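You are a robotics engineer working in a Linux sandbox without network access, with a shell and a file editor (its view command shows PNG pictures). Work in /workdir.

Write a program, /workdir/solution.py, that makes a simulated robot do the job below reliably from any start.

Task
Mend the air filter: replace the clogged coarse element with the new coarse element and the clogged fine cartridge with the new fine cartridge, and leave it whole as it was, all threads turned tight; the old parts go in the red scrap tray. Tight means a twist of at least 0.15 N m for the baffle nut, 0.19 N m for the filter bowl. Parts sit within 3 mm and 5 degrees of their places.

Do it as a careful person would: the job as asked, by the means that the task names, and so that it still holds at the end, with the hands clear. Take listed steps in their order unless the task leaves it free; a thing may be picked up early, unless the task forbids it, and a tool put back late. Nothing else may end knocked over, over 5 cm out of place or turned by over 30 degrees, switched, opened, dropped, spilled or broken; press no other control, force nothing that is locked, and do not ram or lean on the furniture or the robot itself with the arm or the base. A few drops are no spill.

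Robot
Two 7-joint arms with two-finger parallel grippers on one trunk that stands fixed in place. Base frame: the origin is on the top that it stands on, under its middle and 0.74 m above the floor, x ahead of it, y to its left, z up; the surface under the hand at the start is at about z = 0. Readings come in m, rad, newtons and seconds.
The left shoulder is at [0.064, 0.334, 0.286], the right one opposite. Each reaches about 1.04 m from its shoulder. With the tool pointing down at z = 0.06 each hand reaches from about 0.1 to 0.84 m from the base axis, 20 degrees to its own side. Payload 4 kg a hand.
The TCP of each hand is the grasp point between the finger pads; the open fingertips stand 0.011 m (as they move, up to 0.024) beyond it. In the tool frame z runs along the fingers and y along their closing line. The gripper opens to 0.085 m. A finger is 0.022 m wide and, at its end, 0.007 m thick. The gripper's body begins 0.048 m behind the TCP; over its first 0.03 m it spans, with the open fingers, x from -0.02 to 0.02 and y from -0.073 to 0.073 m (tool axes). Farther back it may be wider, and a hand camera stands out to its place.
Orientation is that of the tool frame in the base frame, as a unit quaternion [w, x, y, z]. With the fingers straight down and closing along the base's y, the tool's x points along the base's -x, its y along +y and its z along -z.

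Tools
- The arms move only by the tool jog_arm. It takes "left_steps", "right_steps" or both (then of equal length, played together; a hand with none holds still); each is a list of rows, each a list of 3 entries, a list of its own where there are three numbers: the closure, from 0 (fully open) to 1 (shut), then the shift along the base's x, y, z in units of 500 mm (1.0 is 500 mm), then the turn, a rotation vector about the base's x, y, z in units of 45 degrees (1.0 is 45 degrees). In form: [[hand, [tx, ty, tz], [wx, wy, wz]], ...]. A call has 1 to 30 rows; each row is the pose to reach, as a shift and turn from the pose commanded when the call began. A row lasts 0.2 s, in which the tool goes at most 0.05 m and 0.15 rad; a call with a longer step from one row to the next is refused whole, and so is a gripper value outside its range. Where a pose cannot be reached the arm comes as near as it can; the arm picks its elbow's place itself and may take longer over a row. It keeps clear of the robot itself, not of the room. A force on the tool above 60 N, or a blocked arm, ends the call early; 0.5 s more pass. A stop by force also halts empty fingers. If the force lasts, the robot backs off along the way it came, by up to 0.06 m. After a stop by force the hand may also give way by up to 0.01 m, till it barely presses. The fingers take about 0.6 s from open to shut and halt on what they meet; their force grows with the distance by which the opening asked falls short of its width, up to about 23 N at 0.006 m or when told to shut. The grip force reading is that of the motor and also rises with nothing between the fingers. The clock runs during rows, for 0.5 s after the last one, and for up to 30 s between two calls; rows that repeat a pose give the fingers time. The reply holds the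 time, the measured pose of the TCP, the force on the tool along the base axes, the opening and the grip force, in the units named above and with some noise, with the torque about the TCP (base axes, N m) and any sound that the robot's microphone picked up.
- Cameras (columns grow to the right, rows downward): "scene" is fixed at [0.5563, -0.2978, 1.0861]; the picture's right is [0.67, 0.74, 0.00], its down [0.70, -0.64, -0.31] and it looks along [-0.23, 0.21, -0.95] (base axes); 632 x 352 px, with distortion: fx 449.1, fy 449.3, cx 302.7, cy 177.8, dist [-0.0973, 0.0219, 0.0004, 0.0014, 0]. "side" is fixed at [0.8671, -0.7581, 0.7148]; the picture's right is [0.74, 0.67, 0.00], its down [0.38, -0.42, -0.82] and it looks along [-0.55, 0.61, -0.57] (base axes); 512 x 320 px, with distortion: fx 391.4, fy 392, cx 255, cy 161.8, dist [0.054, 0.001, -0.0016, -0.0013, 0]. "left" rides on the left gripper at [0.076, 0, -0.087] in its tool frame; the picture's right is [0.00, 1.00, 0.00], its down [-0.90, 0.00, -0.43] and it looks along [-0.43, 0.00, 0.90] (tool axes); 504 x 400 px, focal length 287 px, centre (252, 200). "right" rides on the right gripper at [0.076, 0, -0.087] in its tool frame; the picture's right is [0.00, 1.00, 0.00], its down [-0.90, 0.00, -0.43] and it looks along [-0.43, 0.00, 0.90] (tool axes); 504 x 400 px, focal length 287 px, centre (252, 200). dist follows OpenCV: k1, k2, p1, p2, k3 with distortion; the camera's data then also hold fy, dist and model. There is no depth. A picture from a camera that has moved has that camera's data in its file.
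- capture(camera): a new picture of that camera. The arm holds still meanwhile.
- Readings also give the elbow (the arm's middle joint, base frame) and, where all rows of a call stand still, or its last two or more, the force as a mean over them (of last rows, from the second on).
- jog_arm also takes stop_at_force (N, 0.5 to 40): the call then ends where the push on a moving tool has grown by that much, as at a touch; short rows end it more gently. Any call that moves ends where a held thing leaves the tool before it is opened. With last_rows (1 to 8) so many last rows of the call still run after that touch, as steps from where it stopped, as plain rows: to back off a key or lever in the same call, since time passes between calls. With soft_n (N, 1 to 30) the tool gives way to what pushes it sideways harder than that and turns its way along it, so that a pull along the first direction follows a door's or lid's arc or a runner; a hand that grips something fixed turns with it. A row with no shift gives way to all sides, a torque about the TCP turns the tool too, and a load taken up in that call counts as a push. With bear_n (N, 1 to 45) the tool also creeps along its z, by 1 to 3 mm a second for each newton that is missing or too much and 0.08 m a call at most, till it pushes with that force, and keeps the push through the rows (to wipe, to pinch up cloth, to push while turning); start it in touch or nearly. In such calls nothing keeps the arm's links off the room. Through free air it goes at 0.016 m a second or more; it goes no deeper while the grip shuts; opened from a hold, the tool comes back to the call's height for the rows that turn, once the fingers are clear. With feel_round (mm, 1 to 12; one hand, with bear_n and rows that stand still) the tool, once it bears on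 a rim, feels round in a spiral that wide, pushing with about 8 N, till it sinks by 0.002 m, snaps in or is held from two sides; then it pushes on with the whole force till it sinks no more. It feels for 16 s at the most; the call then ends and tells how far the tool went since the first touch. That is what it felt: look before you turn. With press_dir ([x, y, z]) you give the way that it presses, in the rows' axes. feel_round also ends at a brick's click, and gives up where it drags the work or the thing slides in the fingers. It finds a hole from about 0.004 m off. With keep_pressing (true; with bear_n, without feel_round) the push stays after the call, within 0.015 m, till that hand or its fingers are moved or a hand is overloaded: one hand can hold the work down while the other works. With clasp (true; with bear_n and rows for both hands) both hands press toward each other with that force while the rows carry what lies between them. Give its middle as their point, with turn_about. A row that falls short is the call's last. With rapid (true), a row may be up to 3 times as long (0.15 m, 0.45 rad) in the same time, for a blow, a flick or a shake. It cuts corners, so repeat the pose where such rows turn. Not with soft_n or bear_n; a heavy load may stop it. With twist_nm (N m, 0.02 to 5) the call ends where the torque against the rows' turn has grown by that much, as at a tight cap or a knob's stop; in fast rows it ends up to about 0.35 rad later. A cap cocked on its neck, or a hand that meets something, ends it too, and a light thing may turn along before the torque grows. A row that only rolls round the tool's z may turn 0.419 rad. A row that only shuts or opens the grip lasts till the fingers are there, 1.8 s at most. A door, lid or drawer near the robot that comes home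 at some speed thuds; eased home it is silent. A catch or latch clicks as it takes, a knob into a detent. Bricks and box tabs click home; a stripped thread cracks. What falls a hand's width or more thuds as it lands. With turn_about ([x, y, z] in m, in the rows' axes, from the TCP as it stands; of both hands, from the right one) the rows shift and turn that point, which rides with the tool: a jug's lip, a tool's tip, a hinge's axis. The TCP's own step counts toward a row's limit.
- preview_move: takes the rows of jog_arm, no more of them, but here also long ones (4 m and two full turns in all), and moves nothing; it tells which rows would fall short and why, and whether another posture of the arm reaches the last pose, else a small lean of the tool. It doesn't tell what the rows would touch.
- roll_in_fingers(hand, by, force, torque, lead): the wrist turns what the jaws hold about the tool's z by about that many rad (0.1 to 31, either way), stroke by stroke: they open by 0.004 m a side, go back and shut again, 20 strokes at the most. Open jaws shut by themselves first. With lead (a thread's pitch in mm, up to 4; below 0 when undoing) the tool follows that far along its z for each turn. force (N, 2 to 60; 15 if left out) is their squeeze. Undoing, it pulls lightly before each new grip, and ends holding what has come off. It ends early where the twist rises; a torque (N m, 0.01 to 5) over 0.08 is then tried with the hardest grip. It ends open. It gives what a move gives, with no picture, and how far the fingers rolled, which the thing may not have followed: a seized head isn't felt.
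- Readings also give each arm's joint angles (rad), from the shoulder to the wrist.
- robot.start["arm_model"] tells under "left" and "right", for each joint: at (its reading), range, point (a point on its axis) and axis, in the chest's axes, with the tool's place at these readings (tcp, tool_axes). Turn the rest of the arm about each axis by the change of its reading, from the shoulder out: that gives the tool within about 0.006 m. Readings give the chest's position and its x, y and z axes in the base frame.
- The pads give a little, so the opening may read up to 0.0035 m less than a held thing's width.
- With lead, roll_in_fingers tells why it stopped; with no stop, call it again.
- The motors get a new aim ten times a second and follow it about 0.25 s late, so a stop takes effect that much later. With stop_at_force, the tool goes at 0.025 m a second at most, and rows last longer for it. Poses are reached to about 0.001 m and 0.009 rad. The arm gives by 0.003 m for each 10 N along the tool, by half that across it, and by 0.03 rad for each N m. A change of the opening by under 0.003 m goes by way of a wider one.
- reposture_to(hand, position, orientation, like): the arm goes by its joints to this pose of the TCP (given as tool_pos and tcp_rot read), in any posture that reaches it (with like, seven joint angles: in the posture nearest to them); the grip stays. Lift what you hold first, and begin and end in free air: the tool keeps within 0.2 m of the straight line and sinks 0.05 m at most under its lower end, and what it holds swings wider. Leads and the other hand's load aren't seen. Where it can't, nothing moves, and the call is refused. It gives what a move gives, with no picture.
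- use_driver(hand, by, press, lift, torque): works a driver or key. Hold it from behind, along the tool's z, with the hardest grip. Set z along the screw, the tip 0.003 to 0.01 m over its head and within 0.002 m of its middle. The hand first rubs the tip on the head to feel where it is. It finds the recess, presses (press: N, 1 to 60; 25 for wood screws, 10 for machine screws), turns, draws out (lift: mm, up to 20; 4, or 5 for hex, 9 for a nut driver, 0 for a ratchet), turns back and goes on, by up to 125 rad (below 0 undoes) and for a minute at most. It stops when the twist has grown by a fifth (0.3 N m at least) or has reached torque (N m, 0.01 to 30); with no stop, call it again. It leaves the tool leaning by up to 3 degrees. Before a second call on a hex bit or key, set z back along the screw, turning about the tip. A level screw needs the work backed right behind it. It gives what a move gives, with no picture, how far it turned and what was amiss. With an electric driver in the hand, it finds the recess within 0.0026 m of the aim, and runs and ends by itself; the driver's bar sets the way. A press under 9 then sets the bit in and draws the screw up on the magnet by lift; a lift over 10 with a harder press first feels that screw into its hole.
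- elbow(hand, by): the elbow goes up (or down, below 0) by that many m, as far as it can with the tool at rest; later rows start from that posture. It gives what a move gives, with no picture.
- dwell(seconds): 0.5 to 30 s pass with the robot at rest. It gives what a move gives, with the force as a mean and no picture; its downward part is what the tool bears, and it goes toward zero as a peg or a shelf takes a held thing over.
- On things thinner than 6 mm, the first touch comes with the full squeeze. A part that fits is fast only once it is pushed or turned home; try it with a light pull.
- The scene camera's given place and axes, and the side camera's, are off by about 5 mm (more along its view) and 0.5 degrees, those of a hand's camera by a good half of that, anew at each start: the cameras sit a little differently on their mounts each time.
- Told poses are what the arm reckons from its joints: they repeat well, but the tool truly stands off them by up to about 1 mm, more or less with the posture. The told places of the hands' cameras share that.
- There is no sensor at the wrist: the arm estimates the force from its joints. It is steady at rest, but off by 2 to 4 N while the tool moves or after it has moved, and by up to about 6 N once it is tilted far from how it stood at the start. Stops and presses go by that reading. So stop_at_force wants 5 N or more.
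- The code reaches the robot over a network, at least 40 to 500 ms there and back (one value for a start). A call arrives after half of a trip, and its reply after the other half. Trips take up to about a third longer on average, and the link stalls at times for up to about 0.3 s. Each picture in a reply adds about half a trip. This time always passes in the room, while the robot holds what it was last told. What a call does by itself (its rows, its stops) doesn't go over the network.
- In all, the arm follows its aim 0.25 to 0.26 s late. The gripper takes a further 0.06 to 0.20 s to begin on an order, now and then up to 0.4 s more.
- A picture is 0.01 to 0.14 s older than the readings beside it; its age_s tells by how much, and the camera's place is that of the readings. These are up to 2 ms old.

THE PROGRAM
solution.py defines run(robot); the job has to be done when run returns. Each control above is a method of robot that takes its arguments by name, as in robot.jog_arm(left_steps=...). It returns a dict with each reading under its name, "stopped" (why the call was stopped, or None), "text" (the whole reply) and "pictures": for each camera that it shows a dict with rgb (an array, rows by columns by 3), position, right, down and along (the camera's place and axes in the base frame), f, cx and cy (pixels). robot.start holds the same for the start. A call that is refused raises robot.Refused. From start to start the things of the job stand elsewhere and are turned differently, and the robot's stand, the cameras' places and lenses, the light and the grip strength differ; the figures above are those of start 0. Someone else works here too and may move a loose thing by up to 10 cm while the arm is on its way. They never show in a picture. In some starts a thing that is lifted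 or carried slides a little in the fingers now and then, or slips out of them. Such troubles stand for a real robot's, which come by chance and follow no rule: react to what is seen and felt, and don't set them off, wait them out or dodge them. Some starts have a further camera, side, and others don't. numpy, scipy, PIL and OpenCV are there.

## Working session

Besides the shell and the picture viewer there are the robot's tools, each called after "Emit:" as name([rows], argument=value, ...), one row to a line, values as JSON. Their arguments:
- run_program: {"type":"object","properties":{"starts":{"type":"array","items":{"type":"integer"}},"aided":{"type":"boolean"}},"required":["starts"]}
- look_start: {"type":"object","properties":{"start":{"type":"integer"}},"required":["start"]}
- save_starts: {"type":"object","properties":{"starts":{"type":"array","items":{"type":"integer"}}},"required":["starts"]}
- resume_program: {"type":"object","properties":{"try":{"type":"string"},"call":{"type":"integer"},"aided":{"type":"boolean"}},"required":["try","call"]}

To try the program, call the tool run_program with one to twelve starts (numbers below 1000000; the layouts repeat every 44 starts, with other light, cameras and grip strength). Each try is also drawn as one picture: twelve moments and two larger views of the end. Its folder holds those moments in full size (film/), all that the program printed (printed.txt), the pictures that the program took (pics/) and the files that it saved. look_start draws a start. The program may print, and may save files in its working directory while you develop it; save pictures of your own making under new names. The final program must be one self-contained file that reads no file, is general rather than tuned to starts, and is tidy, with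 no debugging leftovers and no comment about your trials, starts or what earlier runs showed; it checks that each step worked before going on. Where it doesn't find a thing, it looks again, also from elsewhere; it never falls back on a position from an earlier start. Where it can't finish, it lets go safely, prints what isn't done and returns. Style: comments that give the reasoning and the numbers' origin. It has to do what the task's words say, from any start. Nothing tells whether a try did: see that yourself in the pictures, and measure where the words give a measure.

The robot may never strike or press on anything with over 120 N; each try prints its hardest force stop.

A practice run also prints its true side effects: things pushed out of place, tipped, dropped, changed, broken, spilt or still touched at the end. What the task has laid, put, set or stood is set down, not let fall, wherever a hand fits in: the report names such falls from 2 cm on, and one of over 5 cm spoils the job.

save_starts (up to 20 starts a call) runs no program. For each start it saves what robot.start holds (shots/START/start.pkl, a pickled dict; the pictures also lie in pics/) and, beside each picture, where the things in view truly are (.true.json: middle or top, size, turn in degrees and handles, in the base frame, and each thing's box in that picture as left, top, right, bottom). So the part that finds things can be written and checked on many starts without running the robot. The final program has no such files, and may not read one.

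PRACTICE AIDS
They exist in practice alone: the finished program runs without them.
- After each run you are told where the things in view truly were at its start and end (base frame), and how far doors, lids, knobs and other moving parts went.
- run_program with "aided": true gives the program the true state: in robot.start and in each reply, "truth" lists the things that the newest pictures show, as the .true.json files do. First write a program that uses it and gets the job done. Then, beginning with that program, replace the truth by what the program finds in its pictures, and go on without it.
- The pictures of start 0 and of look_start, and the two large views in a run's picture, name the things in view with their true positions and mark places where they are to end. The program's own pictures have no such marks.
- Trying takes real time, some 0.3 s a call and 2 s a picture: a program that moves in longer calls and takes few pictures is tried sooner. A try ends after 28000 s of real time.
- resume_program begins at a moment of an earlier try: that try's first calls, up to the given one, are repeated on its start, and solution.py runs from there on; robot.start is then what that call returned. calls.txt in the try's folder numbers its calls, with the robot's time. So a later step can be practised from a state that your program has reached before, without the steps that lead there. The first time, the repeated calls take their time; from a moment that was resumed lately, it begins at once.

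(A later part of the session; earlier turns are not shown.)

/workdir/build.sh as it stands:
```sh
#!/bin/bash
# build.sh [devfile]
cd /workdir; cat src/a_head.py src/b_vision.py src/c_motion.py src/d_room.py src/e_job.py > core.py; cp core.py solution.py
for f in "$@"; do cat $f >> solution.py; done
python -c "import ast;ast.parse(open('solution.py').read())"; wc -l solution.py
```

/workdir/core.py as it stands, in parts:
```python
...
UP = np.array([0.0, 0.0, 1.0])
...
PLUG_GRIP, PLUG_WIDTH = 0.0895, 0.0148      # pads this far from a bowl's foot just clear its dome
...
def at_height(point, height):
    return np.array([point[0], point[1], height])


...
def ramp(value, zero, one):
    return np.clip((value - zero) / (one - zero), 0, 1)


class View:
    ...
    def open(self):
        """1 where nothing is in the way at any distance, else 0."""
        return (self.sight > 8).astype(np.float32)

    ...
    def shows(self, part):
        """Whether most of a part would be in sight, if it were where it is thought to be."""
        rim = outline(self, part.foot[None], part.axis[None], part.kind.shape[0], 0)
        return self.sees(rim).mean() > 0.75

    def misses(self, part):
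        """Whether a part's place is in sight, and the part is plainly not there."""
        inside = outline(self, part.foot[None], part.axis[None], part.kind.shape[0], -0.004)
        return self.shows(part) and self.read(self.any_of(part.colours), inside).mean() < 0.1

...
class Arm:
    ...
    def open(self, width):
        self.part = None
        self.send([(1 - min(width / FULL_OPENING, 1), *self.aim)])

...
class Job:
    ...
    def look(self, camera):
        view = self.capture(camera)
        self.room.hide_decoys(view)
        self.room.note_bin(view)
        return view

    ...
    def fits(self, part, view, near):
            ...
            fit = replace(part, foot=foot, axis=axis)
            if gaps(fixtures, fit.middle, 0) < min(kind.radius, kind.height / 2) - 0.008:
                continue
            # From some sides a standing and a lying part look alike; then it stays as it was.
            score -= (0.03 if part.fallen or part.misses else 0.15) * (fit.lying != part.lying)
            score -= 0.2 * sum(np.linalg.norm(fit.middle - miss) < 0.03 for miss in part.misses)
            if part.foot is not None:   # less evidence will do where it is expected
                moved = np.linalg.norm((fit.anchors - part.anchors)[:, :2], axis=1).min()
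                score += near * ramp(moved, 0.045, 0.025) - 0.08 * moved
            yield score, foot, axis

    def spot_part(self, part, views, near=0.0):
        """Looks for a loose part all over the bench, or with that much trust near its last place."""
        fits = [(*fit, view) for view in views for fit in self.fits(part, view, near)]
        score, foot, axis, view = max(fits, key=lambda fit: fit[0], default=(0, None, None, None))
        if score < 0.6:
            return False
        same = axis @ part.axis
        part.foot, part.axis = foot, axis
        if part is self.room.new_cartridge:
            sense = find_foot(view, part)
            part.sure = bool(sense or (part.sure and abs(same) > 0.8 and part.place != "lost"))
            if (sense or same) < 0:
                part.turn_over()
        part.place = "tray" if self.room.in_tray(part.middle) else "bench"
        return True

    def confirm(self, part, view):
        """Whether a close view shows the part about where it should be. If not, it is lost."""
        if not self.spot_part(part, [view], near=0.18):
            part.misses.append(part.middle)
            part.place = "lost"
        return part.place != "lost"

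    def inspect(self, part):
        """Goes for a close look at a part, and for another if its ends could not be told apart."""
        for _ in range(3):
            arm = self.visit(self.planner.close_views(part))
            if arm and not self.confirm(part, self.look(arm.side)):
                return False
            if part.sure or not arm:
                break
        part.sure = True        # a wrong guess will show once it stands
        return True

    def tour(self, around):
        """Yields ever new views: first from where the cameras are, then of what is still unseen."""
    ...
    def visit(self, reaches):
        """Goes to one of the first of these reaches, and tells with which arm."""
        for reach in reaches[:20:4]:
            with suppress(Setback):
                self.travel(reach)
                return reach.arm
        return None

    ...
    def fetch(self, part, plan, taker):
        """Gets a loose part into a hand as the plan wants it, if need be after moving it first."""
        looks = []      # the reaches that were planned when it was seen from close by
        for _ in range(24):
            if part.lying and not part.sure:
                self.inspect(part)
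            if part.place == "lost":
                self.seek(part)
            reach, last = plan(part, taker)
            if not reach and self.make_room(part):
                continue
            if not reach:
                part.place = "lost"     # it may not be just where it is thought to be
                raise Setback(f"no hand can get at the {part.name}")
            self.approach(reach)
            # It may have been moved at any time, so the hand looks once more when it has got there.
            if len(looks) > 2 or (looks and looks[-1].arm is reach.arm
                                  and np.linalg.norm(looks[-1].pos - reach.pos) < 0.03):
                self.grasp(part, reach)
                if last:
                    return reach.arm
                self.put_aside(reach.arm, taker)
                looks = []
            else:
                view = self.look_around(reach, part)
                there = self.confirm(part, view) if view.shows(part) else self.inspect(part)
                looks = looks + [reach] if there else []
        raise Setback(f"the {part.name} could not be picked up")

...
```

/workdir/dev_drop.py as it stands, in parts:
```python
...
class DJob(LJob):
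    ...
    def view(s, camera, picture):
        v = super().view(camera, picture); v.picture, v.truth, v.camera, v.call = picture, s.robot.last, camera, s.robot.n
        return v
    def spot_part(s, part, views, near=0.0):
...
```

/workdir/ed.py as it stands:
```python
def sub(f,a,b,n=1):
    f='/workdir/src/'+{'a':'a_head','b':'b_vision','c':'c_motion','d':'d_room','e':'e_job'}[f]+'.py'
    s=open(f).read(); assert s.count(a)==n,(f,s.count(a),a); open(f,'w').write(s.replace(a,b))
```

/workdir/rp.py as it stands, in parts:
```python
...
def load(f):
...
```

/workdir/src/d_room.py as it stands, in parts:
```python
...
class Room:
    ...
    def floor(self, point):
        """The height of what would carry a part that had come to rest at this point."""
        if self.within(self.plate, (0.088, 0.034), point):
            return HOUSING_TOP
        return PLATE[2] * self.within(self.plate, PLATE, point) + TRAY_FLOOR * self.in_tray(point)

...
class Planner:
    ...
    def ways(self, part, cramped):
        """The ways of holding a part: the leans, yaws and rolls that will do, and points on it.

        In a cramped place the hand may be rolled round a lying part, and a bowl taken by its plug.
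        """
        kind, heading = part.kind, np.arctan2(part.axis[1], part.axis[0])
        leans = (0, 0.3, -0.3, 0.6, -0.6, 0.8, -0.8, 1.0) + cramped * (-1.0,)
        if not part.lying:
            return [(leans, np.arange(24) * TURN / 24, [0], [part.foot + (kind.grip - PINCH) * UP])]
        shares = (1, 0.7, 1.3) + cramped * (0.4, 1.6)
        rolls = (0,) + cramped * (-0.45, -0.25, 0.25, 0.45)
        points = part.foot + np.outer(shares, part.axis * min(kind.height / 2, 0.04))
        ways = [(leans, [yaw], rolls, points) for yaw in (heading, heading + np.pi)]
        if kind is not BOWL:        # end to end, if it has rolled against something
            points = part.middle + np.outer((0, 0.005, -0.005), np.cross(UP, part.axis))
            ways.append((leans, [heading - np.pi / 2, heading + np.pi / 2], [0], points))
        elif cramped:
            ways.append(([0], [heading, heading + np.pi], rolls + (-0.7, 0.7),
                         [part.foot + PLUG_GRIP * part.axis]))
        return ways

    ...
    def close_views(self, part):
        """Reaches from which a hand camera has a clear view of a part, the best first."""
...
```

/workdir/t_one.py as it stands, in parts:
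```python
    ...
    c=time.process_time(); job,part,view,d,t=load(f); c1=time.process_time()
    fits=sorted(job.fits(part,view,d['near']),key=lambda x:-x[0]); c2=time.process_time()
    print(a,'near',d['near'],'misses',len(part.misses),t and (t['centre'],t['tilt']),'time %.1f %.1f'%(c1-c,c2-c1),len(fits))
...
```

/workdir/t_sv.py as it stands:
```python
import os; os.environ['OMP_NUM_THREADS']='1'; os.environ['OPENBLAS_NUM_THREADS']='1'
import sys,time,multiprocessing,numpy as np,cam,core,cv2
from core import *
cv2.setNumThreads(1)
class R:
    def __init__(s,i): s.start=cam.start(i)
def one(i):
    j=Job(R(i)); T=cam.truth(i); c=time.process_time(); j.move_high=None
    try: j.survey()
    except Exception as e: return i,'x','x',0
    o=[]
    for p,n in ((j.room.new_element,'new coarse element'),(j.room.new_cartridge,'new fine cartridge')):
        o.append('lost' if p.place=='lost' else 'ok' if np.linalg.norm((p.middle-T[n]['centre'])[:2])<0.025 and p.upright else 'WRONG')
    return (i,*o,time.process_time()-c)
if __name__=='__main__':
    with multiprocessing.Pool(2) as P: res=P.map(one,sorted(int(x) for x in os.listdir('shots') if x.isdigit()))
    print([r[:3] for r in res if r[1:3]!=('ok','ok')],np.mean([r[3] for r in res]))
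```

View /workdir/v/m.png

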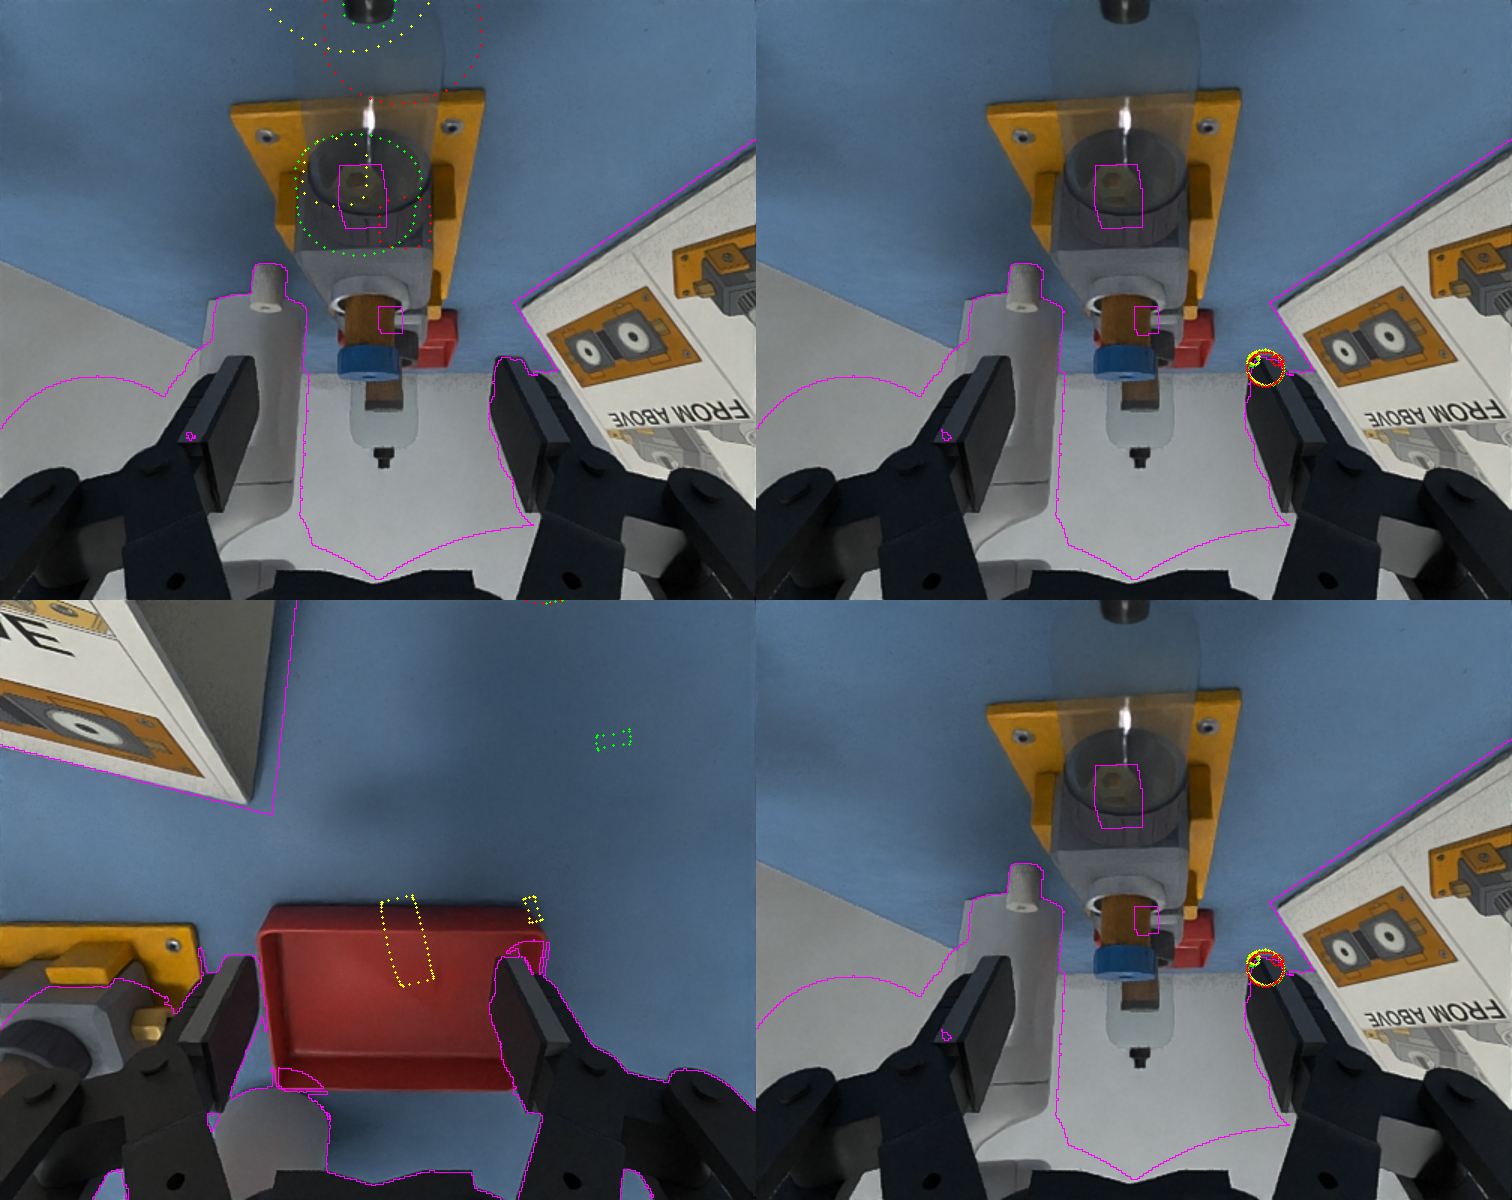

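```bash
cd /workdir && python - <<'EOF'
from ed import sub
sub('d','''        points = part.foot + np.outer(shares, part.axis * min(kind.height / 2, 0.04))
''','''        # One end may be propped up, but a grip as low as for a level part does no harm.
        foot = at_height(part.foot, self.room.floor(part.middle) + kind.radius)
        axis = at_height(part.axis, 0)
        points = foot + np.outer(shares, axis * min(kind.height / 2, 0.04))
''')
sub('d','''            points = part.middle + np.outer((0, 0.005, -0.005), np.cross(UP, part.axis))
''','''            points = points[0] + np.outer((0, 0.005, -0.005), np.cross(UP, axis))
''')
sub('d','''[part.foot + PLUG_GRIP * part.axis]))''','''[foot + PLUG_GRIP * axis - 0.005 * UP]))''')
sub('e','''    def confirm(self, part, view):
        """Whether a close view shows the part about where it should be. If not, it is lost."""
        if not self.spot_part(part, [view], near=0.18):
            part.misses.append(part.middle)
            part.place = "lost"
        return part.place != "lost"

    def inspect(self, part):
        """Goes for a close look at a part, and for another if its ends could not be told apart."""
        for _ in range(3):
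            arm = self.visit(self.planner.close_views(part))
            if arm and not self.confirm(part, self.look(arm.side)):
                return False
''','''    def inspect(self, part):
        """Goes for a close look at a part, and for another if its ends could not be told apart.

        Tells whether the part is about where it should be. If not, it is lost.
        """
        for _ in range(3):
            arm = self.visit(self.planner.close_views(part))
            if arm and not self.spot_part(part, [self.look(arm.side)], near=True):
                part.misses.append(part.middle)
                part.place = "lost"
                return False
''')
sub('e','''                there = self.confirm(part, view) if view.shows(part) else self.inspect(part)
                looks = looks + [reach] if there else []
''','''                seen = view.shows(part) and self.spot_part(part, [view], near=True)
                looks = looks + [reach] if seen or self.inspect(part) else []
''')
sub('e','near=0.18','near=True')
sub('e','''    def spot_part(self, part, views, near=0.0):
        """Looks for a loose part all over the bench, or with that much trust near its last place."""''','''    def spot_part(self, part, views, near=False):
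        """Looks for a loose part all over the bench, or only near its last place."""''')
sub('e','score += near * ramp(moved','score += 0.18 * near * ramp(moved')
EOF
sed -i "s/job.fits(part,view,d\['near'\])/job.fits(part,view,bool(d['near']))/" rp.py t_one.py; ./build.sh dev_log.py dev_drop.py dev_res.py
```

```text
2374 solution.py
```

Emit:
resume_program(try="033_start2224", call=43, aided=true)

```text
start 2224: the program ran to its end; ended at 281 s after 68 calls; force stops 0; side effects: none; picture: runs/038_start2224/film.png
truly, at the start (base frame, m): new coarse element middle [0.183, 0.238, 0.017], turned 71.0 degrees; new fine cartridge middle [0.054, 0.128, 0.028], turned 41.0 degrees; baffle nut middle [0.2, 0.082, 0.102], turned -90.0 degrees; filter bowl middle [0.2, 0.082, 0.109], turned -90.0 degrees; filter bowl middle [0.2, -0.022, 0.109], turned -90.0 degrees; clogged coarse element middle [0.2, 0.082, 0.079], turned -90.0 degrees; clogged fine cartridge middle [0.2, -0.022, 0.09], turned -90.0 degrees; red scrap tray top [0.205, -0.23, 0.004], turned -90.0 degrees; filter leaflet middle [0.455, 0.067, 0.133], turned -69.0 degrees; red scrap tray middle [0.205, -0.23, 0.018], turned -90.0 degrees
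truly, at the end (base frame, m): new coarse element middle [0.183, 0.238, 0.017], turned 71.0 degrees; new fine cartridge middle [0.054, 0.128, 0.028], turned 41.0 degrees; baffle nut middle [0.2, 0.082, 0.102], turned -90.0 degrees; filter bowl middle [0.02, -0.161, 0.047], turned -129.0 degrees; filter bowl middle [0.2, -0.022, 0.109], turned -90.0 degrees; clogged coarse element middle [0.2, 0.082, 0.079], turned -90.0 degrees; clogged fine cartridge middle [0.2, -0.022, 0.09], turned -90.0 degrees; red scrap tray top [0.203, -0.23, 0.004], turned -89.0 degrees; red scrap tray middle [0.203, -0.23, 0.018], turned -89.0 degrees
['arm_model', 'chest axes', 'pictures'] ['right']
OK 156 [ 0.02  -0.161  0.   ]
```

Emit:
resume_program(try="033_start2219", call=42, aided=true)

```text
start 2219: the program ran to its end; ended at 210 s after 45 calls; force stops 0; side effects: none; picture: runs/039_start2219/film.png
truly, at the start (base frame, m): new coarse element middle [0.102, -0.23, 0.017], turned 138.0 degrees; new fine cartridge middle [0.158, 0.182, 0.028], turned 166.0 degrees; baffle nut middle [0.2, -0.118, 0.102], turned -90.0 degrees; filter bowl middle [0.2, -0.118, 0.109], turned -90.0 degrees; filter bowl middle [0.2, -0.222, 0.109], turned -90.0 degrees; clogged coarse element middle [0.2, -0.118, 0.079], turned -90.0 degrees; clogged fine cartridge middle [0.2, -0.222, 0.09], turned -90.0 degrees; red scrap tray top [0.205, -0.43, 0.004], turned -90.0 degrees; filter leaflet middle [0.476, -0.159, 0.133], turned -103.0 degrees; red scrap tray middle [0.205, -0.43, 0.018], turned -90.0 degrees
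truly, at the end (base frame, m): new coarse element middle [0.102, -0.23, 0.017], turned 138.0 degrees; new fine cartridge middle [0.158, 0.182, 0.028], turned 166.0 degrees; baffle nut middle [0.2, -0.118, 0.102], turned -90.0 degrees; filter bowl middle [0.2, 0.061, 0.047], turned -112.0 degrees; filter bowl middle [0.2, -0.222, 0.109], turned -90.0 degrees; clogged coarse element middle [0.2, -0.118, 0.079], turned -90.0 degrees; clogged fine cartridge middle [0.2, -0.222, 0.09], turned -90.0 degrees; red scrap tray top [0.205, -0.43, 0.004], turned -90.0 degrees; filter leaflet middle [0.476, -0.159, 0.133], turned -103.0 degrees
['arm_model', 'chest axes', 'pictures'] ['left']
OK 101 [0.2  0.06 0.  ]
```

Emit:
resume_program(try="033_start2215", call=168, aided=true)

```text
start 2215: the program ran to its end; ended at 637 s after 102 calls; force stops 0; side effects: fl scrap was pushed out of place; fl scrap was dropped, not set down; picture: runs/040_start2215/film.png
truly, at the start (base frame, m): new coarse element middle [0.229, 0.331, 0.017], turned 14.0 degrees; new fine cartridge middle [0.097, 0.096, 0.028], turned -141.0 degrees; baffle nut middle [0.2, 0.132, 0.102], turned -90.0 degrees; filter bowl middle [0.2, 0.132, 0.109], turned -90.0 degrees; filter bowl middle [0.2, 0.028, 0.109], turned -90.0 degrees; clogged coarse element middle [0.2, 0.132, 0.079], turned -90.0 degrees; clogged fine cartridge middle [0.2, 0.028, 0.09], turned -90.0 degrees; red scrap tray top [0.205, -0.18, 0.004], turned -90.0 degrees; filter leaflet middle [0.499, 0.182, 0.133], turned -86.0 degrees; red scrap tray middle [0.205, -0.18, 0.018], turned -90.0 degrees
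truly, at the end (base frame, m): new coarse element middle [0.229, 0.331, 0.017], turned 14.0 degrees; new fine cartridge middle [0.097, 0.096, 0.028], turned -141.0 degrees; baffle nut middle [0.2, 0.132, 0.102], turned -90.0 degrees; filter bowl middle [0.2, 0.132, 0.109], turned -90.0 degrees; filter bowl middle [0.36, -0.2, 0.047], turned 89.0 degrees; clogged coarse element middle [0.2, 0.132, 0.079], turned -90.0 degrees; clogged fine cartridge middle [0.2, 0.028, 0.09], turned -90.0 degrees; red scrap tray top [0.113, -0.183, 0.004], turned -56.0 degrees; red scrap tray middle [0.113, -0.183, 0.018], turned -56.0 degrees
['arm_model', 'chest axes', 'pictures'] ['right']
[17] something is under the right hand at [ 0.387 -0.024  0.079]; [33] reposture_to was refused: it found no way there; nothing mov; [46] the right arm has no free way to [ 0.42 -0.16  0.14]; OK 243 [ 0.36 -0.2   0.  ]
```

```bash
cd /workdir && python - <<'EOF'
import pickle,glob
for f in sorted(glob.glob('runs/033*2215/spot_*.pkl'))[:15]:
    d=pickle.load(open(f,'rb')); print(d['call'],[t['centre'] for t in d['truth'] if 'tray' in t['name'] and 'centre' in t],end='; ')
EOF
echo; grep -v "capture" runs/040_start2215/log.txt | cut -c1-150 | head -62
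```

```text
45 [[0.205, -0.182, 0.018]]; 47 [[0.205, -0.182, 0.018]]; 52 [[0.205, -0.182, 0.018]]; 66 [[0.113, -0.183, 0.018]]; 67 [[0.113, -0.183, 0.018]]; 68 [[0.113, -0.183, 0.018]]; 72 [[0.113, -0.183, 0.018]]; 74 [[0.113, -0.183, 0.018]]; 79 [[0.113, -0.183, 0.018]]; 127 [[0.113, -0.183, 0.018]]; 129 [[0.113, -0.183, 0.018]]; 135 [[0.113, -0.183, 0.018]]; 142 [[0.113, -0.183, 0.018]]; 168 [[0.113, -0.183, 0.018]]; 169 [[0.113, -0.183, 0.018]]; 
RECOVER
  1  395.5 jog_arm<feel_to<back_out<recover r p(0.2997 -0.0369 0.2103) y-2.38 tl0.013 o0.0496 F(-1 -1 1) T-0.12 q3 -0.05 q7 -0.12 n1
STEP get ["fine filter's bowl"]
   SPOT fine filter's bowl right False False true ([0.409, -0.018, 0.043], 150) err False
   SPOT fine filter's bowl scene [0.173 0.03  0.088] [ 0.26 -0.96  0.  ] true ([0.409, -0.018, 0.043], 150) err [-236.   48.   44.]
  4  401.5 jog_arm<drive<go<travel cpu2 r p(0.1446 0.0011 0.1600) y-1.57 tl0.008 o0.0496 F(-0 0 1) T0.02 q3 -0.31 q7 0.12 n9
   SPOT fine filter's bowl right False False true ([0.409, -0.018, 0.043], 150) err False
   SPOT fine filter's bowl scene [0.113 0.108 0.047] [0. 0. 1.] true ([0.409, -0.018, 0.043], 150) err [-296.  126.    4.]
  6  405.6 jog_arm<drive<go<travel cpu3 r p(0.1131 0.0676 0.1600) y-1.57 tl0.004 o0.0496 F(-1 -2 2) T0.11 q3 -0.31 q7 -0.03 n2
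   SPOT fine filter's bowl right False False true ([0.409, -0.018, 0.043], 150) err False
   SPOT fine filter's bowl scene False False true ([0.409, -0.018, 0.043], 150) err False
   SPOT fine filter's bowl side [ 0.404 -0.028  0.026] [-0.69  0.73  0.  ] true ([0.409, -0.018, 0.043], 150) err [ -5. -10. -17.]
  9  412.8 jog_arm<drive<go<travel cpu2 r p(0.2841 -0.0283 0.1598) y-2.36 tl0.004 o0.0496 F(-2 -0 2) T-0.09 q3 -0.05 q7 -0.16 n8
   SPOT fine filter's bowl right [ 0.419 -0.023  0.026] [-0.95  0.3   0.  ] true ([0.409, -0.018, 0.043], 150) err [ 10.  -5. -17.]
 11  415.2 jog_arm<open<approach<fetch r p(0.2838 -0.0278 0.1598) y-2.36 tl0.004 o0.0708 F(-1 0 2) T-0.05 q3 -0.05 q7 -0.16 n1
 12  418.5 jog_arm<drive<go<travel r p(0.3516 -0.0576 0.1354) y2.70 tl0.542 o0.0708 F(-0 1 1) T-0.02 q3 0.03 q7 -0.64 n13
   SPOT fine filter's bowl right [0.42  0.002 0.026] [-0.76 -0.65  0.  ] true ([0.409, -0.018, 0.043], 150) err [ 11.  20. -17.]
 14  421.0 jog_arm<open<approach<fetch r p(0.3513 -0.0573 0.1349) y2.70 tl0.538 o0.0367 F(0 1 2) T0.00 q3 0.03 q7 -0.64 n1
 15  424.3 jog_arm<drive<go<travel r p(0.3875 -0.0256 0.1346) y-2.43 tl0.004 o0.0367 F(-0 0 1) T0.04 q3 0.00 q7 -0.04 n13
 16  427.6 jog_arm<feel_to<descend<grasp r p(0.3871 -0.0247 0.0805) y-2.43 tl0.004 o0.0367 F(-1 -0 0) T-0.01 q3 -0.00 q7 -0.04 n3 STOP stopped in row 
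 17  428.8 jog_arm<feel_to<descend<grasp r p(0.3871 -0.0241 0.0793) y-2.43 tl0.004 o0.0367 F(-0 0 1) T0.09 q3 -0.00 q7 -0.04 n2 STOP stopped in row 1 
SETBACK something is under the right hand at [ 0.387 -0.024  0.079]
RECOVER
 18  433.1 jog_arm<feel_to<back_out<recover r p(0.3871 -0.0255 0.1693) y-2.43 tl0.004 o0.0367 F(-0 1 1) T-0.07 q3 -0.01 q7 -0.04 n3
 19  434.8 jog_arm<open<approach<fetch l p(0.2097 0.5893 0.3403) y2.60 tl0.004 o0.0372 F(0 1 -0) T0.03 q3 0.84 q7 1.54 n1
 20  438.4 jog_arm<drive<go<make_way r p(0.3612 -0.3307 0.3400) y3.13 tl0.007 o0.0367 F(-1 -1 1) T0.07 q3 0.27 q7 -0.00 n10
 21  440.0 jog_arm<glide<drive<go r p(0.3590 -0.3303 0.3396) y-3.14 tl0.004 o0.0367 F(-1 -2 1) T0.07 q3 0.27 q7 -0.01 n1
 22  443.6 drive<go<travel<approach l:repo p(0.3873 -0.0258 0.2245) y0.70 tl0.002 o0.0372 F(-1 2 -1) T0.25 q3 -0.01 q7 1.61
 23  445.1 drive<go<travel<approach l:repo p(0.3872 -0.0257 0.1350) y0.71 tl0.002 o0.0372 F(-0 0 -0) T0.02 q3 0.00 q7 1.62
 24  446.0 jog_arm<glide<drive<go l p(0.3872 -0.0257 0.1349) y0.71 tl0.002 o0.0372 F(-0 1 -0) T0.00 q3 0.00 q7 1.62 n1
   SPOT fine filter's bowl left [ 0.392 -0.003  0.033] [-0.96 -0.21 -0.2 ] true ([0.395, -0.005, 0.035], 132) err [-3.  2. -2.]
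 26  448.7 jog_arm<open<approach<fetch l p(0.3872 -0.0257 0.1350) y0.71 tl0.002 o0.0711 F(-0 1 -0) T-0.02 q3 0.00 q7 1.62 n1
 27  451.6 jog_arm<drive<go<travel l p(0.3875 -0.0035 0.1352) y0.21 tl0.798 o0.0711 F(0 2 -1) T-0.47 q3 0.49 q7 0.88 n11
 28  456.1 jog_arm<feel_to<descend<grasp l p(0.3869 -0.0037 0.0370) y0.21 tl0.798 o0.0711 F(-0 2 -1) T-0.48 q3 0.58 q7 0.63 n3
 29  457.9 jog_arm<shut<grasp<fetch l p(0.3869 -0.0035 0.0375) y0.21 tl0.798 o0.0479 F(-0 2 -1) T-0.54 q3 0.58 q7 0.63 n1
 30  459.8 jog_arm<feel_to<grasp<fetch l p(0.3594 -0.0159 0.0389) y0.21 tl0.798 o0.0479 F(1 3 -2) T-0.66 q3 0.52 q7 0.64 n2
 31  461.1 jog_arm<glide<grasp<fetch l p(0.3597 -0.0155 0.0977) y0.21 tl0.800 o0.0479 F(1 2 -1) T-0.44 q3 0.48 q7 0.77 n3
 32  463.2 drive<go<travel<set_down l:repo p(0.3599 -0.0149 0.2285) y0.22 tl0.796 o0.0476 F(0 2 -2) T-0.38 q3 0.40 q7 1.08
33 REFUSED reposture_to it found no way there; nothing moved
SETBACK reposture_to was refused: it found no way there; nothing moved
RECOVER
 34  465.2 jog_arm<drive<go<make_way r p(0.2511 -0.3817 0.4398) y2.88 tl0.006 o0.0367 F(-1 -0 1) T-0.09 q3 0.29 q7 -0.18 n5
 35  466.0 jog_arm<glide<drive<go r p(0.2541 -0.3817 0.4400) y2.87 tl0.003 o0.0367 F(-1 -1 1) T-0.03 q3 0.30 q7 -0.18 n1
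 36  471.0 jog_arm<drive<go<travel l p(0.3575 0.0641 0.1223) y2.19 tl0.701 o0.0476 F(-0 2 -1) T-0.31 q3 0.84 q7 -0.48 n21
 37  475.3 jog_arm<drive<go<travel l p(0.4161 -0.1639 0.1150) y-2.36 tl0.971 o0.0476 F(-1 2 -1) T-0.33 q3 1.08 q7 -1.82 n18
 38  476.2 jog_arm<glide<drive<go l p(0.4155 -0.1647 0.1170) y-2.36 tl0.968 o0.0476 F(-1 2 -1) T-0.53 q3 1.08 q7 -1.82 n1
 40  480.2 drive<go<travel<set_down l:repo p(0.4160 -0.1639 0.1164) y-2.35 tl0.974 o0.0476 F(-0 3 -1) T-0.54 q3 0.03 q7 -2.17
 41  481.0 jog_arm<glide<drive<go l p(0.4152 -0.1644 0.1166) y-2.36 tl0.974 o0.0476 F(-1 4 -1) T-0.62 q3 0.03 q7 -2.17 n1
 42  484.4 jog_arm<feel_to<probe<lower l p(0.4161 -0.1646 0.0598) y-2.36 tl0.975 o0.0476 F(-2 3 1) T-0.32 q3 0.04 q7 -2.22 n4 STOP stopped in row 4 (l
 43  485.7 jog_arm<feel_to<probe<lower l p(0.4160 -0.1648 0.0598) y-2.36 tl0.971 o0.0476 F(-2 3 1) T-0.35 q3 0.04 q7 -2.22 n2 STOP stopped in row 2 (l
 44  486.7 jog_arm<open<let_go<touch_down l p(0.4160 -0.1649 0.0596) y-2.36 tl0.971 o0.0647 F(-2 2 0) T-0.38 q3 0.04 q7 -2.22 n1
 45  487.8 jog_arm<glide<let_go<touch_down l p(0.4154 -0.1645 0.1160) y-2.36 tl0.971 o0.0647 F(-1 2 -1) T-0.36 q3 0.06 q7 -2.17 n2
 46  489.1 jog_arm<open<approach<fetch r p(0.2541 -0.3816 0.4400) y2.87 tl0.003 o0.0728 F(-0 -0 1) T-0.14 q3 0.30 q7 -0.18 n1
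SETBACK the right arm has no free way to [ 0.42 -0.16  0.14]
RECOVER
 47  506.5 jog_arm<feel_to<back_out<recover cpu14 l p(0.4157 -0.1647 0.1967) y-2.36 tl0.971 o0.0647 F(-0 2 -2) T-0.45 q3 0.08 q7 -2.06 n3 TXT : row 3 
SETBACK the left hand fell short of [ 0.416 -0.165  0.206]
 48  512.0 jog_arm<drive<go<make_way l p(0.4649 0.2222 0.4396) y-1.80 tl0.003 o0.0647 F(0 0 0) T-0.13 q3 -0.04 q7 -1.61 n17
 49  515.1 jog_arm<drive<go<travel r p(0.4209 -0.1599 0.1351) y-2.95 tl0.000 o0.0728 F(-1 -1 1) T-0.04 q3 0.02 q7 -0.23 n12
   SPOT fine filter's bowl right [ 0.448 -0.141  0.026] [0.76 0.66 0.  ] true ([0.447, -0.142, 0.025], 92) err [1. 1. 0.]
 51  522.1 jog_arm<drive<go<make_way l p(0.0335 0.7492 0.4396) y0.09 tl0.000 o0.0647 F(0 -0 1) T0.07 q3 0.73 q7 -1.41 n21
 52  524.4 jog_arm<drive<go<make_way l p(-0.2368 0.6267 0.4399) y0.82 tl0.004 o0.0647 F(-0 1 -1) T0.04 q3 1.00 q7 -1.32 n8
```

```bash
cd /workdir && ./build.sh && python t_sv.py && ./build.sh dev_log.py dev_drop.py dev_bowl.py
```

```text
2219 solution.py
[(10, 'ok', 'WRONG'), (35, 'ok', 'WRONG')] 3.5557549254375
2371 solution.py
```

Emit:
run_program(starts=[2244,2245,2246,2248,2250,2260,2262,2263,2276,2273], aided=true)

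```text
start 2244: the program ran to its end; ended at 623 s after 260 calls; force stops 0; side effects: none; picture: runs/041_start2244/film.png
truly, at the start (base frame, m): new coarse element middle [0.127, 0.036, 0.017], turned 44.0 degrees; new fine cartridge middle [0.232, -0.195, 0.028], turned -66.0 degrees; baffle nut middle [0.318, -0.1, 0.102], turned 0.0 degrees; filter bowl middle [0.318, -0.1, 0.109], turned 0.0 degrees; filter bowl middle [0.422, -0.1, 0.109], turned 0.0 degrees; clogged coarse element middle [0.318, -0.1, 0.079], turned 0.0 degrees; clogged fine cartridge middle [0.422, -0.1, 0.09], turned 0.0 degrees; red scrap tray top [0.63, -0.095, 0.004], turned 0.0 degrees; filter leaflet middle [0.405, 0.147, 0.133], turned -6.0 degrees
truly, at the end (base frame, m): new coarse element middle [0.127, 0.036, 0.017], turned 44.0 degrees; new fine cartridge middle [0.232, -0.195, 0.028], turned -66.0 degrees; baffle nut middle [0.318, -0.1, 0.102], turned 0.0 degrees; filter bowl middle [0.441, -0.28, 0.047], turned 98.0 degrees; filter bowl middle [0.422, -0.1, 0.109], turned 0.0 degrees; clogged coarse element middle [0.318, -0.1, 0.079], turned 0.0 degrees; clogged fine cartridge middle [0.422, -0.1, 0.09], turned 0.0 degrees; red scrap tray top [0.63, -0.095, 0.004], turned 0.0 degrees; filter leaflet middle [0.405, 0.147, 0.133], turned -6.0 degrees; red scrap tray middle [0.63, -0.095, 0.018], turned 0.0 degrees
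18 D 110 D 60 D 23 17 D 58 D 55 D 59

start 2245: the program ran to its end; ended at 824 s after 310 calls; force stops 0; side effects: fl bowl1 on the floor; picture: runs/041_start2245/film.png
truly, at the start (base frame, m): new coarse element middle [0.09, 0.148, 0.017], turned -34.0 degrees; new fine cartridge middle [0.107, 0.258, 0.028], turned 112.0 degrees; baffle nut middle [0.2, -0.018, 0.102], turned -90.0 degrees; filter bowl middle [0.2, -0.018, 0.109], turned -90.0 degrees; filter bowl middle [0.2, -0.122, 0.109], turned -90.0 degrees; clogged coarse element middle [0.2, -0.018, 0.079], turned -90.0 degrees; clogged fine cartridge middle [0.2, -0.122, 0.09], turned -90.0 degrees; red scrap tray top [0.205, -0.33, 0.004], turned -90.0 degrees; filter leaflet middle [0.488, -0.097, 0.133], turned -87.0 degrees; red scrap tray middle [0.205, -0.33, 0.018], turned -90.0 degrees
truly, at the end (base frame, m): new coarse element middle [0.09, 0.148, 0.017], turned -34.0 degrees; new fine cartridge middle [0.107, 0.258, 0.028], turned 112.0 degrees; baffle nut middle [0.2, -0.018, 0.102], turned -90.0 degrees; filter bowl middle [0.2, -0.018, 0.109], turned -90.0 degrees; clogged fine cartridge middle [0.2, -0.122, 0.09], turned -71.0 degrees; red scrap tray top [0.205, -0.33, 0.004], turned -90.0 degrees; parts bin middle [0.6, 0.39, 0.063], turned -87.0 degrees
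[213] no hand can get at the fine filter's bowl; [229] the fingers shut to 0.000 m, not on the fine filter's bowl; [289] the fine filter's bowl is nowhere to be seen; [307] the fingers shut to 0.000 m, not on the fine filter's bowl; 22 D 94 D 65 D 88 D FAIL367

start 2246: the program ran to its end; ended at 612 s after 250 calls; force stops 0; side effects: none; picture: runs/041_start2246/film.png
truly, at the start (base frame, m): new coarse element middle [0.3, 0.085, 0.017], turned -27.0 degrees; new fine cartridge middle [0.148, 0.262, 0.028], turned -126.0 degrees; baffle nut middle [0.2, 0.082, 0.102], turned -90.0 degrees; filter bowl middle [0.2, 0.082, 0.109], turned -90.0 degrees; filter bowl middle [0.2, -0.022, 0.109], turned -90.0 degrees; clogged coarse element middle [0.2, 0.082, 0.079], turned -90.0 degrees; clogged fine cartridge middle [0.2, -0.022, 0.09], turned -90.0 degrees; red scrap tray top [0.205, -0.23, 0.004], turned -90.0 degrees; filter leaflet middle [0.512, -0.007, 0.133], turned -83.0 degrees; red scrap tray middle [0.205, -0.23, 0.018], turned -90.0 degrees
truly, at the end (base frame, m): new coarse element middle [0.3, 0.085, 0.017], turned -27.0 degrees; new fine cartridge middle [0.148, 0.262, 0.028], turned -126.0 degrees; baffle nut middle [0.2, 0.082, 0.102], turned -90.0 degrees; filter bowl middle [0.117, 0.142, 0.051], turned 71.0 degrees; filter bowl middle [0.2, -0.022, 0.109], turned -90.0 degrees; clogged coarse element middle [0.2, 0.082, 0.079], turned -90.0 degrees; clogged fine cartridge middle [0.2, -0.022, 0.09], turned -90.0 degrees; red scrap tray top [0.205, -0.23, 0.004], turned -90.0 degrees; filter leaflet middle [0.512, -0.007, 0.133], turned -83.0 degrees; red scrap tray middle [0.205, -0.23, 0.018], turned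 -90.0 degrees
[228] the fingers shut to 0.030 m, not on the coarse filter's bowl; [235] the fingers shut to 0.030 m, not on the coarse filter's bowl; [241] the fingers shut to 0.030 m, not on the coarse filter's bowl; [247] the fingers shut to 0.030 m, not on the coarse filter's bowl; 15 D 96 D 15 D 20 16 D 175 D 19 D FAIL55

start 2248: the program ran to its end; ended at 730 s after 267 calls; force stops 0; side effects: none; picture: runs/041_start2248/film.png
truly, at the start (base frame, m): new coarse element middle [0.103, 0.139, 0.017], turned 14.0 degrees; new fine cartridge middle [0.203, 0.284, 0.028], turned -131.0 degrees; baffle nut middle [0.2, 0.132, 0.102], turned -90.0 degrees; filter bowl middle [0.2, 0.132, 0.109], turned -90.0 degrees; filter bowl middle [0.2, 0.028, 0.109], turned -90.0 degrees; clogged coarse element middle [0.2, 0.132, 0.079], turned -90.0 degrees; clogged fine cartridge middle [0.2, 0.028, 0.09], turned -90.0 degrees; red scrap tray top [0.205, -0.18, 0.004], turned -90.0 degrees; filter leaflet middle [0.5, 0.216, 0.133], turned -94.0 degrees
truly, at the end (base frame, m): new coarse element middle [0.103, 0.139, 0.017], turned 14.0 degrees; new fine cartridge middle [0.203, 0.284, 0.028], turned -131.0 degrees; baffle nut middle [0.2, 0.132, 0.102], turned -90.0 degrees; filter bowl middle [0.373, -0.117, 0.047], turned -169.0 degrees; filter bowl middle [0.2, 0.028, 0.109], turned -90.0 degrees; clogged coarse element middle [0.2, 0.132, 0.079], turned -90.0 degrees; clogged fine cartridge middle [0.2, 0.028, 0.09], turned -90.0 degrees; red scrap tray top [0.205, -0.18, 0.004], turned -90.0 degrees; red scrap tray middle [0.205, -0.18, 0.018], turned -90.0 degrees; filter leaflet middle [0.501, 0.216, 0.133], turned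 -94.0 degrees
18 D 115 D 22 22 D 29 D 33 D 129 D 98

start 2250: the program ran to its end; ended at 580 s after 263 calls; force stops 0; side effects: none; picture: runs/041_start2250/film.png
truly, at the start (base frame, m): new coarse element middle [0.196, 0.358, 0.017], turned 126.0 degrees; new fine cartridge middle [0.166, 0.246, 0.028], turned 106.0 degrees; baffle nut middle [0.15, 0.132, 0.102], turned -90.0 degrees; filter bowl middle [0.15, 0.132, 0.109], turned -90.0 degrees; filter bowl middle [0.15, 0.028, 0.109], turned -90.0 degrees; clogged coarse element middle [0.15, 0.132, 0.079], turned -90.0 degrees; clogged fine cartridge middle [0.15, 0.028, 0.09], turned -90.0 degrees; red scrap tray top [0.155, -0.18, 0.004], turned -90.0 degrees; filter leaflet middle [0.456, 0.124, 0.133], turned -82.0 degrees; red scrap tray middle [0.155, -0.18, 0.018], turned -90.0 degrees
truly, at the end (base frame, m): new coarse element middle [0.196, 0.358, 0.017], turned 126.0 degrees; new fine cartridge middle [0.166, 0.246, 0.028], turned 106.0 degrees; baffle nut middle [0.15, 0.132, 0.102], turned -90.0 degrees; filter bowl middle [0.15, 0.132, 0.109], turned -90.0 degrees; filter bowl middle [0.32, -0.18, 0.047], turned -71.0 degrees; clogged coarse element middle [0.15, 0.132, 0.079], turned -90.0 degrees; clogged fine cartridge middle [0.15, 0.028, 0.09], turned -90.0 degrees; red scrap tray top [0.155, -0.18, 0.004], turned -90.0 degrees; red scrap tray middle [0.155, -0.18, 0.018], turned -90.0 degrees; filter leaflet middle [0.456, 0.124, 0.133], turned -82.0 degrees
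15 15 D 87 D 87 D 21 16 16 D 20 D 20 D 20

start 2260: the program ran to its end; ended at 723 s after 285 calls; force stops 0; side effects: pressed on wallx- with the arm or base; picture: runs/041_start2260/film.png
truly, at the start (base frame, m): new coarse element middle [0.259, -0.229, 0.017], turned 135.0 degrees; new fine cartridge middle [0.262, -0.388, 0.028], turned -74.0 degrees; baffle nut middle [0.15, -0.232, 0.102], turned 90.0 degrees; filter bowl middle [0.15, -0.232, 0.109], turned 90.0 degrees; filter bowl middle [0.15, -0.128, 0.109], turned 90.0 degrees; clogged coarse element middle [0.15, -0.232, 0.079], turned 90.0 degrees; clogged fine cartridge middle [0.15, -0.128, 0.09], turned 90.0 degrees; red scrap tray top [0.145, 0.08, 0.004], turned 90.0 degrees
truly, at the end (base frame, m): new coarse element middle [0.259, -0.229, 0.017], turned 135.0 degrees; new fine cartridge middle [0.262, -0.388, 0.028], turned -74.0 degrees; baffle nut middle [0.15, -0.232, 0.102], turned 90.0 degrees; filter bowl middle [0.319, -0.04, 0.047], turned 55.0 degrees; filter bowl middle [0.15, -0.128, 0.109], turned 90.0 degrees; clogged coarse element middle [0.15, -0.232, 0.079], turned 90.0 degrees; clogged fine cartridge middle [0.15, -0.128, 0.09], turned 90.0 degrees; red scrap tray top [0.145, 0.08, 0.004], turned 90.0 degrees; red scrap tray middle [0.145, 0.08, 0.018], turned 90.0 degrees; parts bin middle [-0.25, -0.64, 0.063], turned 93.0 degrees
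[241] the coarse filter's bowl is nowhere to be seen; 16 D 23 19 D 27 18 D 20 D 60 D 238 D 21

start 2262: the program ran to its end; ended at 1395 s after 614 calls; force stops 0; side effects: none; picture: runs/041_start2262/film.png
truly, at the start (base frame, m): new coarse element middle [0.379, -0.149, 0.017], turned 79.0 degrees; new fine cartridge middle [0.104, 0.184, 0.028], turned -83.0 degrees; baffle nut middle [0.2, -0.118, 0.102], turned -90.0 degrees; filter bowl middle [0.2, -0.118, 0.109], turned -90.0 degrees; filter bowl middle [0.2, -0.222, 0.109], turned -90.0 degrees; clogged coarse element middle [0.2, -0.118, 0.079], turned -90.0 degrees; clogged fine cartridge middle [0.2, -0.222, 0.09], turned -90.0 degrees; red scrap tray top [0.205, -0.43, 0.004], turned -90.0 degrees; filter leaflet middle [0.524, -0.088, 0.133], turned -95.0 degrees; red scrap tray middle [0.205, -0.43, 0.018], turned -90.0 degrees
truly, at the end (base frame, m): new coarse element middle [0.379, -0.149, 0.017], turned 79.0 degrees; new fine cartridge middle [0.101, 0.19, 0.028], turned -79.0 degrees; baffle nut middle [0.2, -0.118, 0.102], turned -90.0 degrees; filter bowl middle [0.2, -0.118, 0.109], turned -90.0 degrees; filter bowl middle [0.04, -0.141, 0.047], turned -6.0 degrees; clogged coarse element middle [0.2, -0.118, 0.079], turned -90.0 degrees; clogged fine cartridge middle [0.2, -0.222, 0.09], turned -90.0 degrees; red scrap tray top [0.205, -0.43, 0.004], turned -90.0 degrees; red scrap tray middle [0.205, -0.43, 0.018], turned -90.0 degrees
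S [167] the fingers shut to 0.000 m, not on the fine filter's bowl; [206] the left arm has no free way to [ 0.12 -0.21  0.14]; S S S S S [437] the fingers shut to 0.000 m, not on the fine filter's bowl; S [488] the fingers shut to 0.000 m, not on the fine filter's bowl; S S 16 D 22 D 102 D 244 D 266 D 434 D 104

start 2263: the program ran to its end; ended at 832 s after 305 calls; force stops 0; side effects: none; picture: runs/041_start2263/film.png
truly, at the start (base frame, m): new coarse element middle [0.102, -0.23, 0.017], turned 138.0 degrees; new fine cartridge middle [0.158, 0.182, 0.028], turned 166.0 degrees; baffle nut middle [0.2, -0.118, 0.102], turned -90.0 degrees; filter bowl middle [0.2, -0.118, 0.109], turned -90.0 degrees; filter bowl middle [0.2, -0.222, 0.109], turned -90.0 degrees; clogged coarse element middle [0.2, -0.118, 0.079], turned -90.0 degrees; clogged fine cartridge middle [0.2, -0.222, 0.09], turned -90.0 degrees; red scrap tray top [0.205, -0.43, 0.004], turned -90.0 degrees; filter leaflet middle [0.476, -0.159, 0.133], turned -103.0 degrees; red scrap tray middle [0.205, -0.43, 0.018], turned -90.0 degrees
truly, at the end (base frame, m): new coarse element middle [0.102, -0.23, 0.017], turned 138.0 degrees; new fine cartridge middle [0.158, 0.182, 0.028], turned 166.0 degrees; baffle nut middle [0.2, -0.118, 0.102], turned -90.0 degrees; filter bowl middle [0.2, -0.118, 0.109], turned -90.0 degrees; filter bowl middle [0.2, -0.222, 0.113], turned 126.0 degrees; clogged fine cartridge middle [0.2, -0.222, 0.09], turned -90.0 degrees; red scrap tray top [0.205, -0.43, 0.004], turned -90.0 degrees
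[217] no hand can get at the fine filter's bowl; [228] no hand can get at the fine filter's bowl; [238] no hand can get at the fine filter's bowl; [305] the fine filter's bowl is nowhere to be seen; 19 D 26 18 D 72 D 137 18 D 24 D FAIL277

start 2276: the program ran to its end; ended at 687 s after 301 calls; force stops 0; side effects: none; picture: runs/041_start2276/film.png
truly, at the start (base frame, m): new coarse element middle [0.16, 0.034, 0.017], turned 121.0 degrees; new fine cartridge middle [0.304, -0.192, 0.028], turned 167.0 degrees; baffle nut middle [0.2, -0.118, 0.102], turned -90.0 degrees; filter bowl middle [0.2, -0.118, 0.109], turned -90.0 degrees; filter bowl middle [0.2, -0.222, 0.109], turned -90.0 degrees; clogged coarse element middle [0.2, -0.118, 0.079], turned -90.0 degrees; clogged fine cartridge middle [0.2, -0.222, 0.09], turned -90.0 degrees; red scrap tray top [0.205, -0.43, 0.004], turned -90.0 degrees; filter leaflet middle [0.516, -0.168, 0.133], turned -111.0 degrees
truly, at the end (base frame, m): new coarse element middle [0.16, 0.034, 0.017], turned 121.0 degrees; new fine cartridge middle [0.304, -0.192, 0.028], turned 167.0 degrees; baffle nut middle [0.2, -0.118, 0.102], turned -90.0 degrees; filter bowl middle [0.341, 0.02, 0.047], turned 23.0 degrees; filter bowl middle [0.2, -0.222, 0.109], turned -90.0 degrees; clogged coarse element middle [0.2, -0.118, 0.079], turned -90.0 degrees; clogged fine cartridge middle [0.2, -0.222, 0.09], turned -90.0 degrees; red scrap tray top [0.205, -0.43, 0.004], turned -90.0 degrees; filter leaflet middle [0.516, -0.168, 0.133], turned -111.0 degrees
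S [100] the fingers shut to 0.000 m, not on the coarse filter's bowl; S 15 D 20 16 D 241 D 81 D 21 D 78 D 19

start 2273: the program ran to its end; ended at 789 s after 336 calls; force stops 0; side effects: fl bowl0 on the floor; picture: runs/041_start2273/film.png
truly, at the start (base frame, m): new coarse element middle [0.148, 0.101, 0.017], turned 34.0 degrees; new fine cartridge middle [0.048, -0.216, 0.028], turned -42.0 degrees; baffle nut middle [0.318, -0.1, 0.102], turned 0.0 degrees; filter bowl middle [0.318, -0.1, 0.109], turned 0.0 degrees; filter bowl middle [0.422, -0.1, 0.109], turned 0.0 degrees; clogged coarse element middle [0.318, -0.1, 0.079], turned 0.0 degrees; clogged fine cartridge middle [0.422, -0.1, 0.09], turned 0.0 degrees; red scrap tray top [0.63, -0.095, 0.004], turned 0.0 degrees; filter leaflet middle [0.421, 0.185, 0.133], turned 8.0 degrees; red scrap tray middle [0.63, -0.095, 0.018], turned 0.0 degrees
truly, at the end (base frame, m): new coarse element middle [0.148, 0.101, 0.017], turned 34.0 degrees; new fine cartridge middle [0.048, -0.216, 0.028], turned -42.0 degrees; baffle nut middle [0.318, -0.1, 0.102], turned 0.0 degrees; filter bowl middle [0.187, -0.903, -0.715], turned 81.0 degrees; filter bowl middle [0.422, -0.1, 0.109], turned 0.0 degrees; clogged coarse element middle [0.318, -0.1, 0.079], turned 0.0 degrees; clogged fine cartridge middle [0.422, -0.1, 0.09], turned 0.0 degrees; red scrap tray top [0.63, -0.095, 0.004], turned 0.0 degrees; filter leaflet middle [0.421, 0.185, 0.133], turned 8.0 degrees
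[143] the coarse filter's bowl is nowhere to be seen; [198] the fingers shut to 0.000 m, not on the coarse filter's bowl; [271] the coarse filter's bowl is nowhere to be seen; [336] the coarse filter's bowl is nowhere to be seen; 17 D 60 D FAIL595
```

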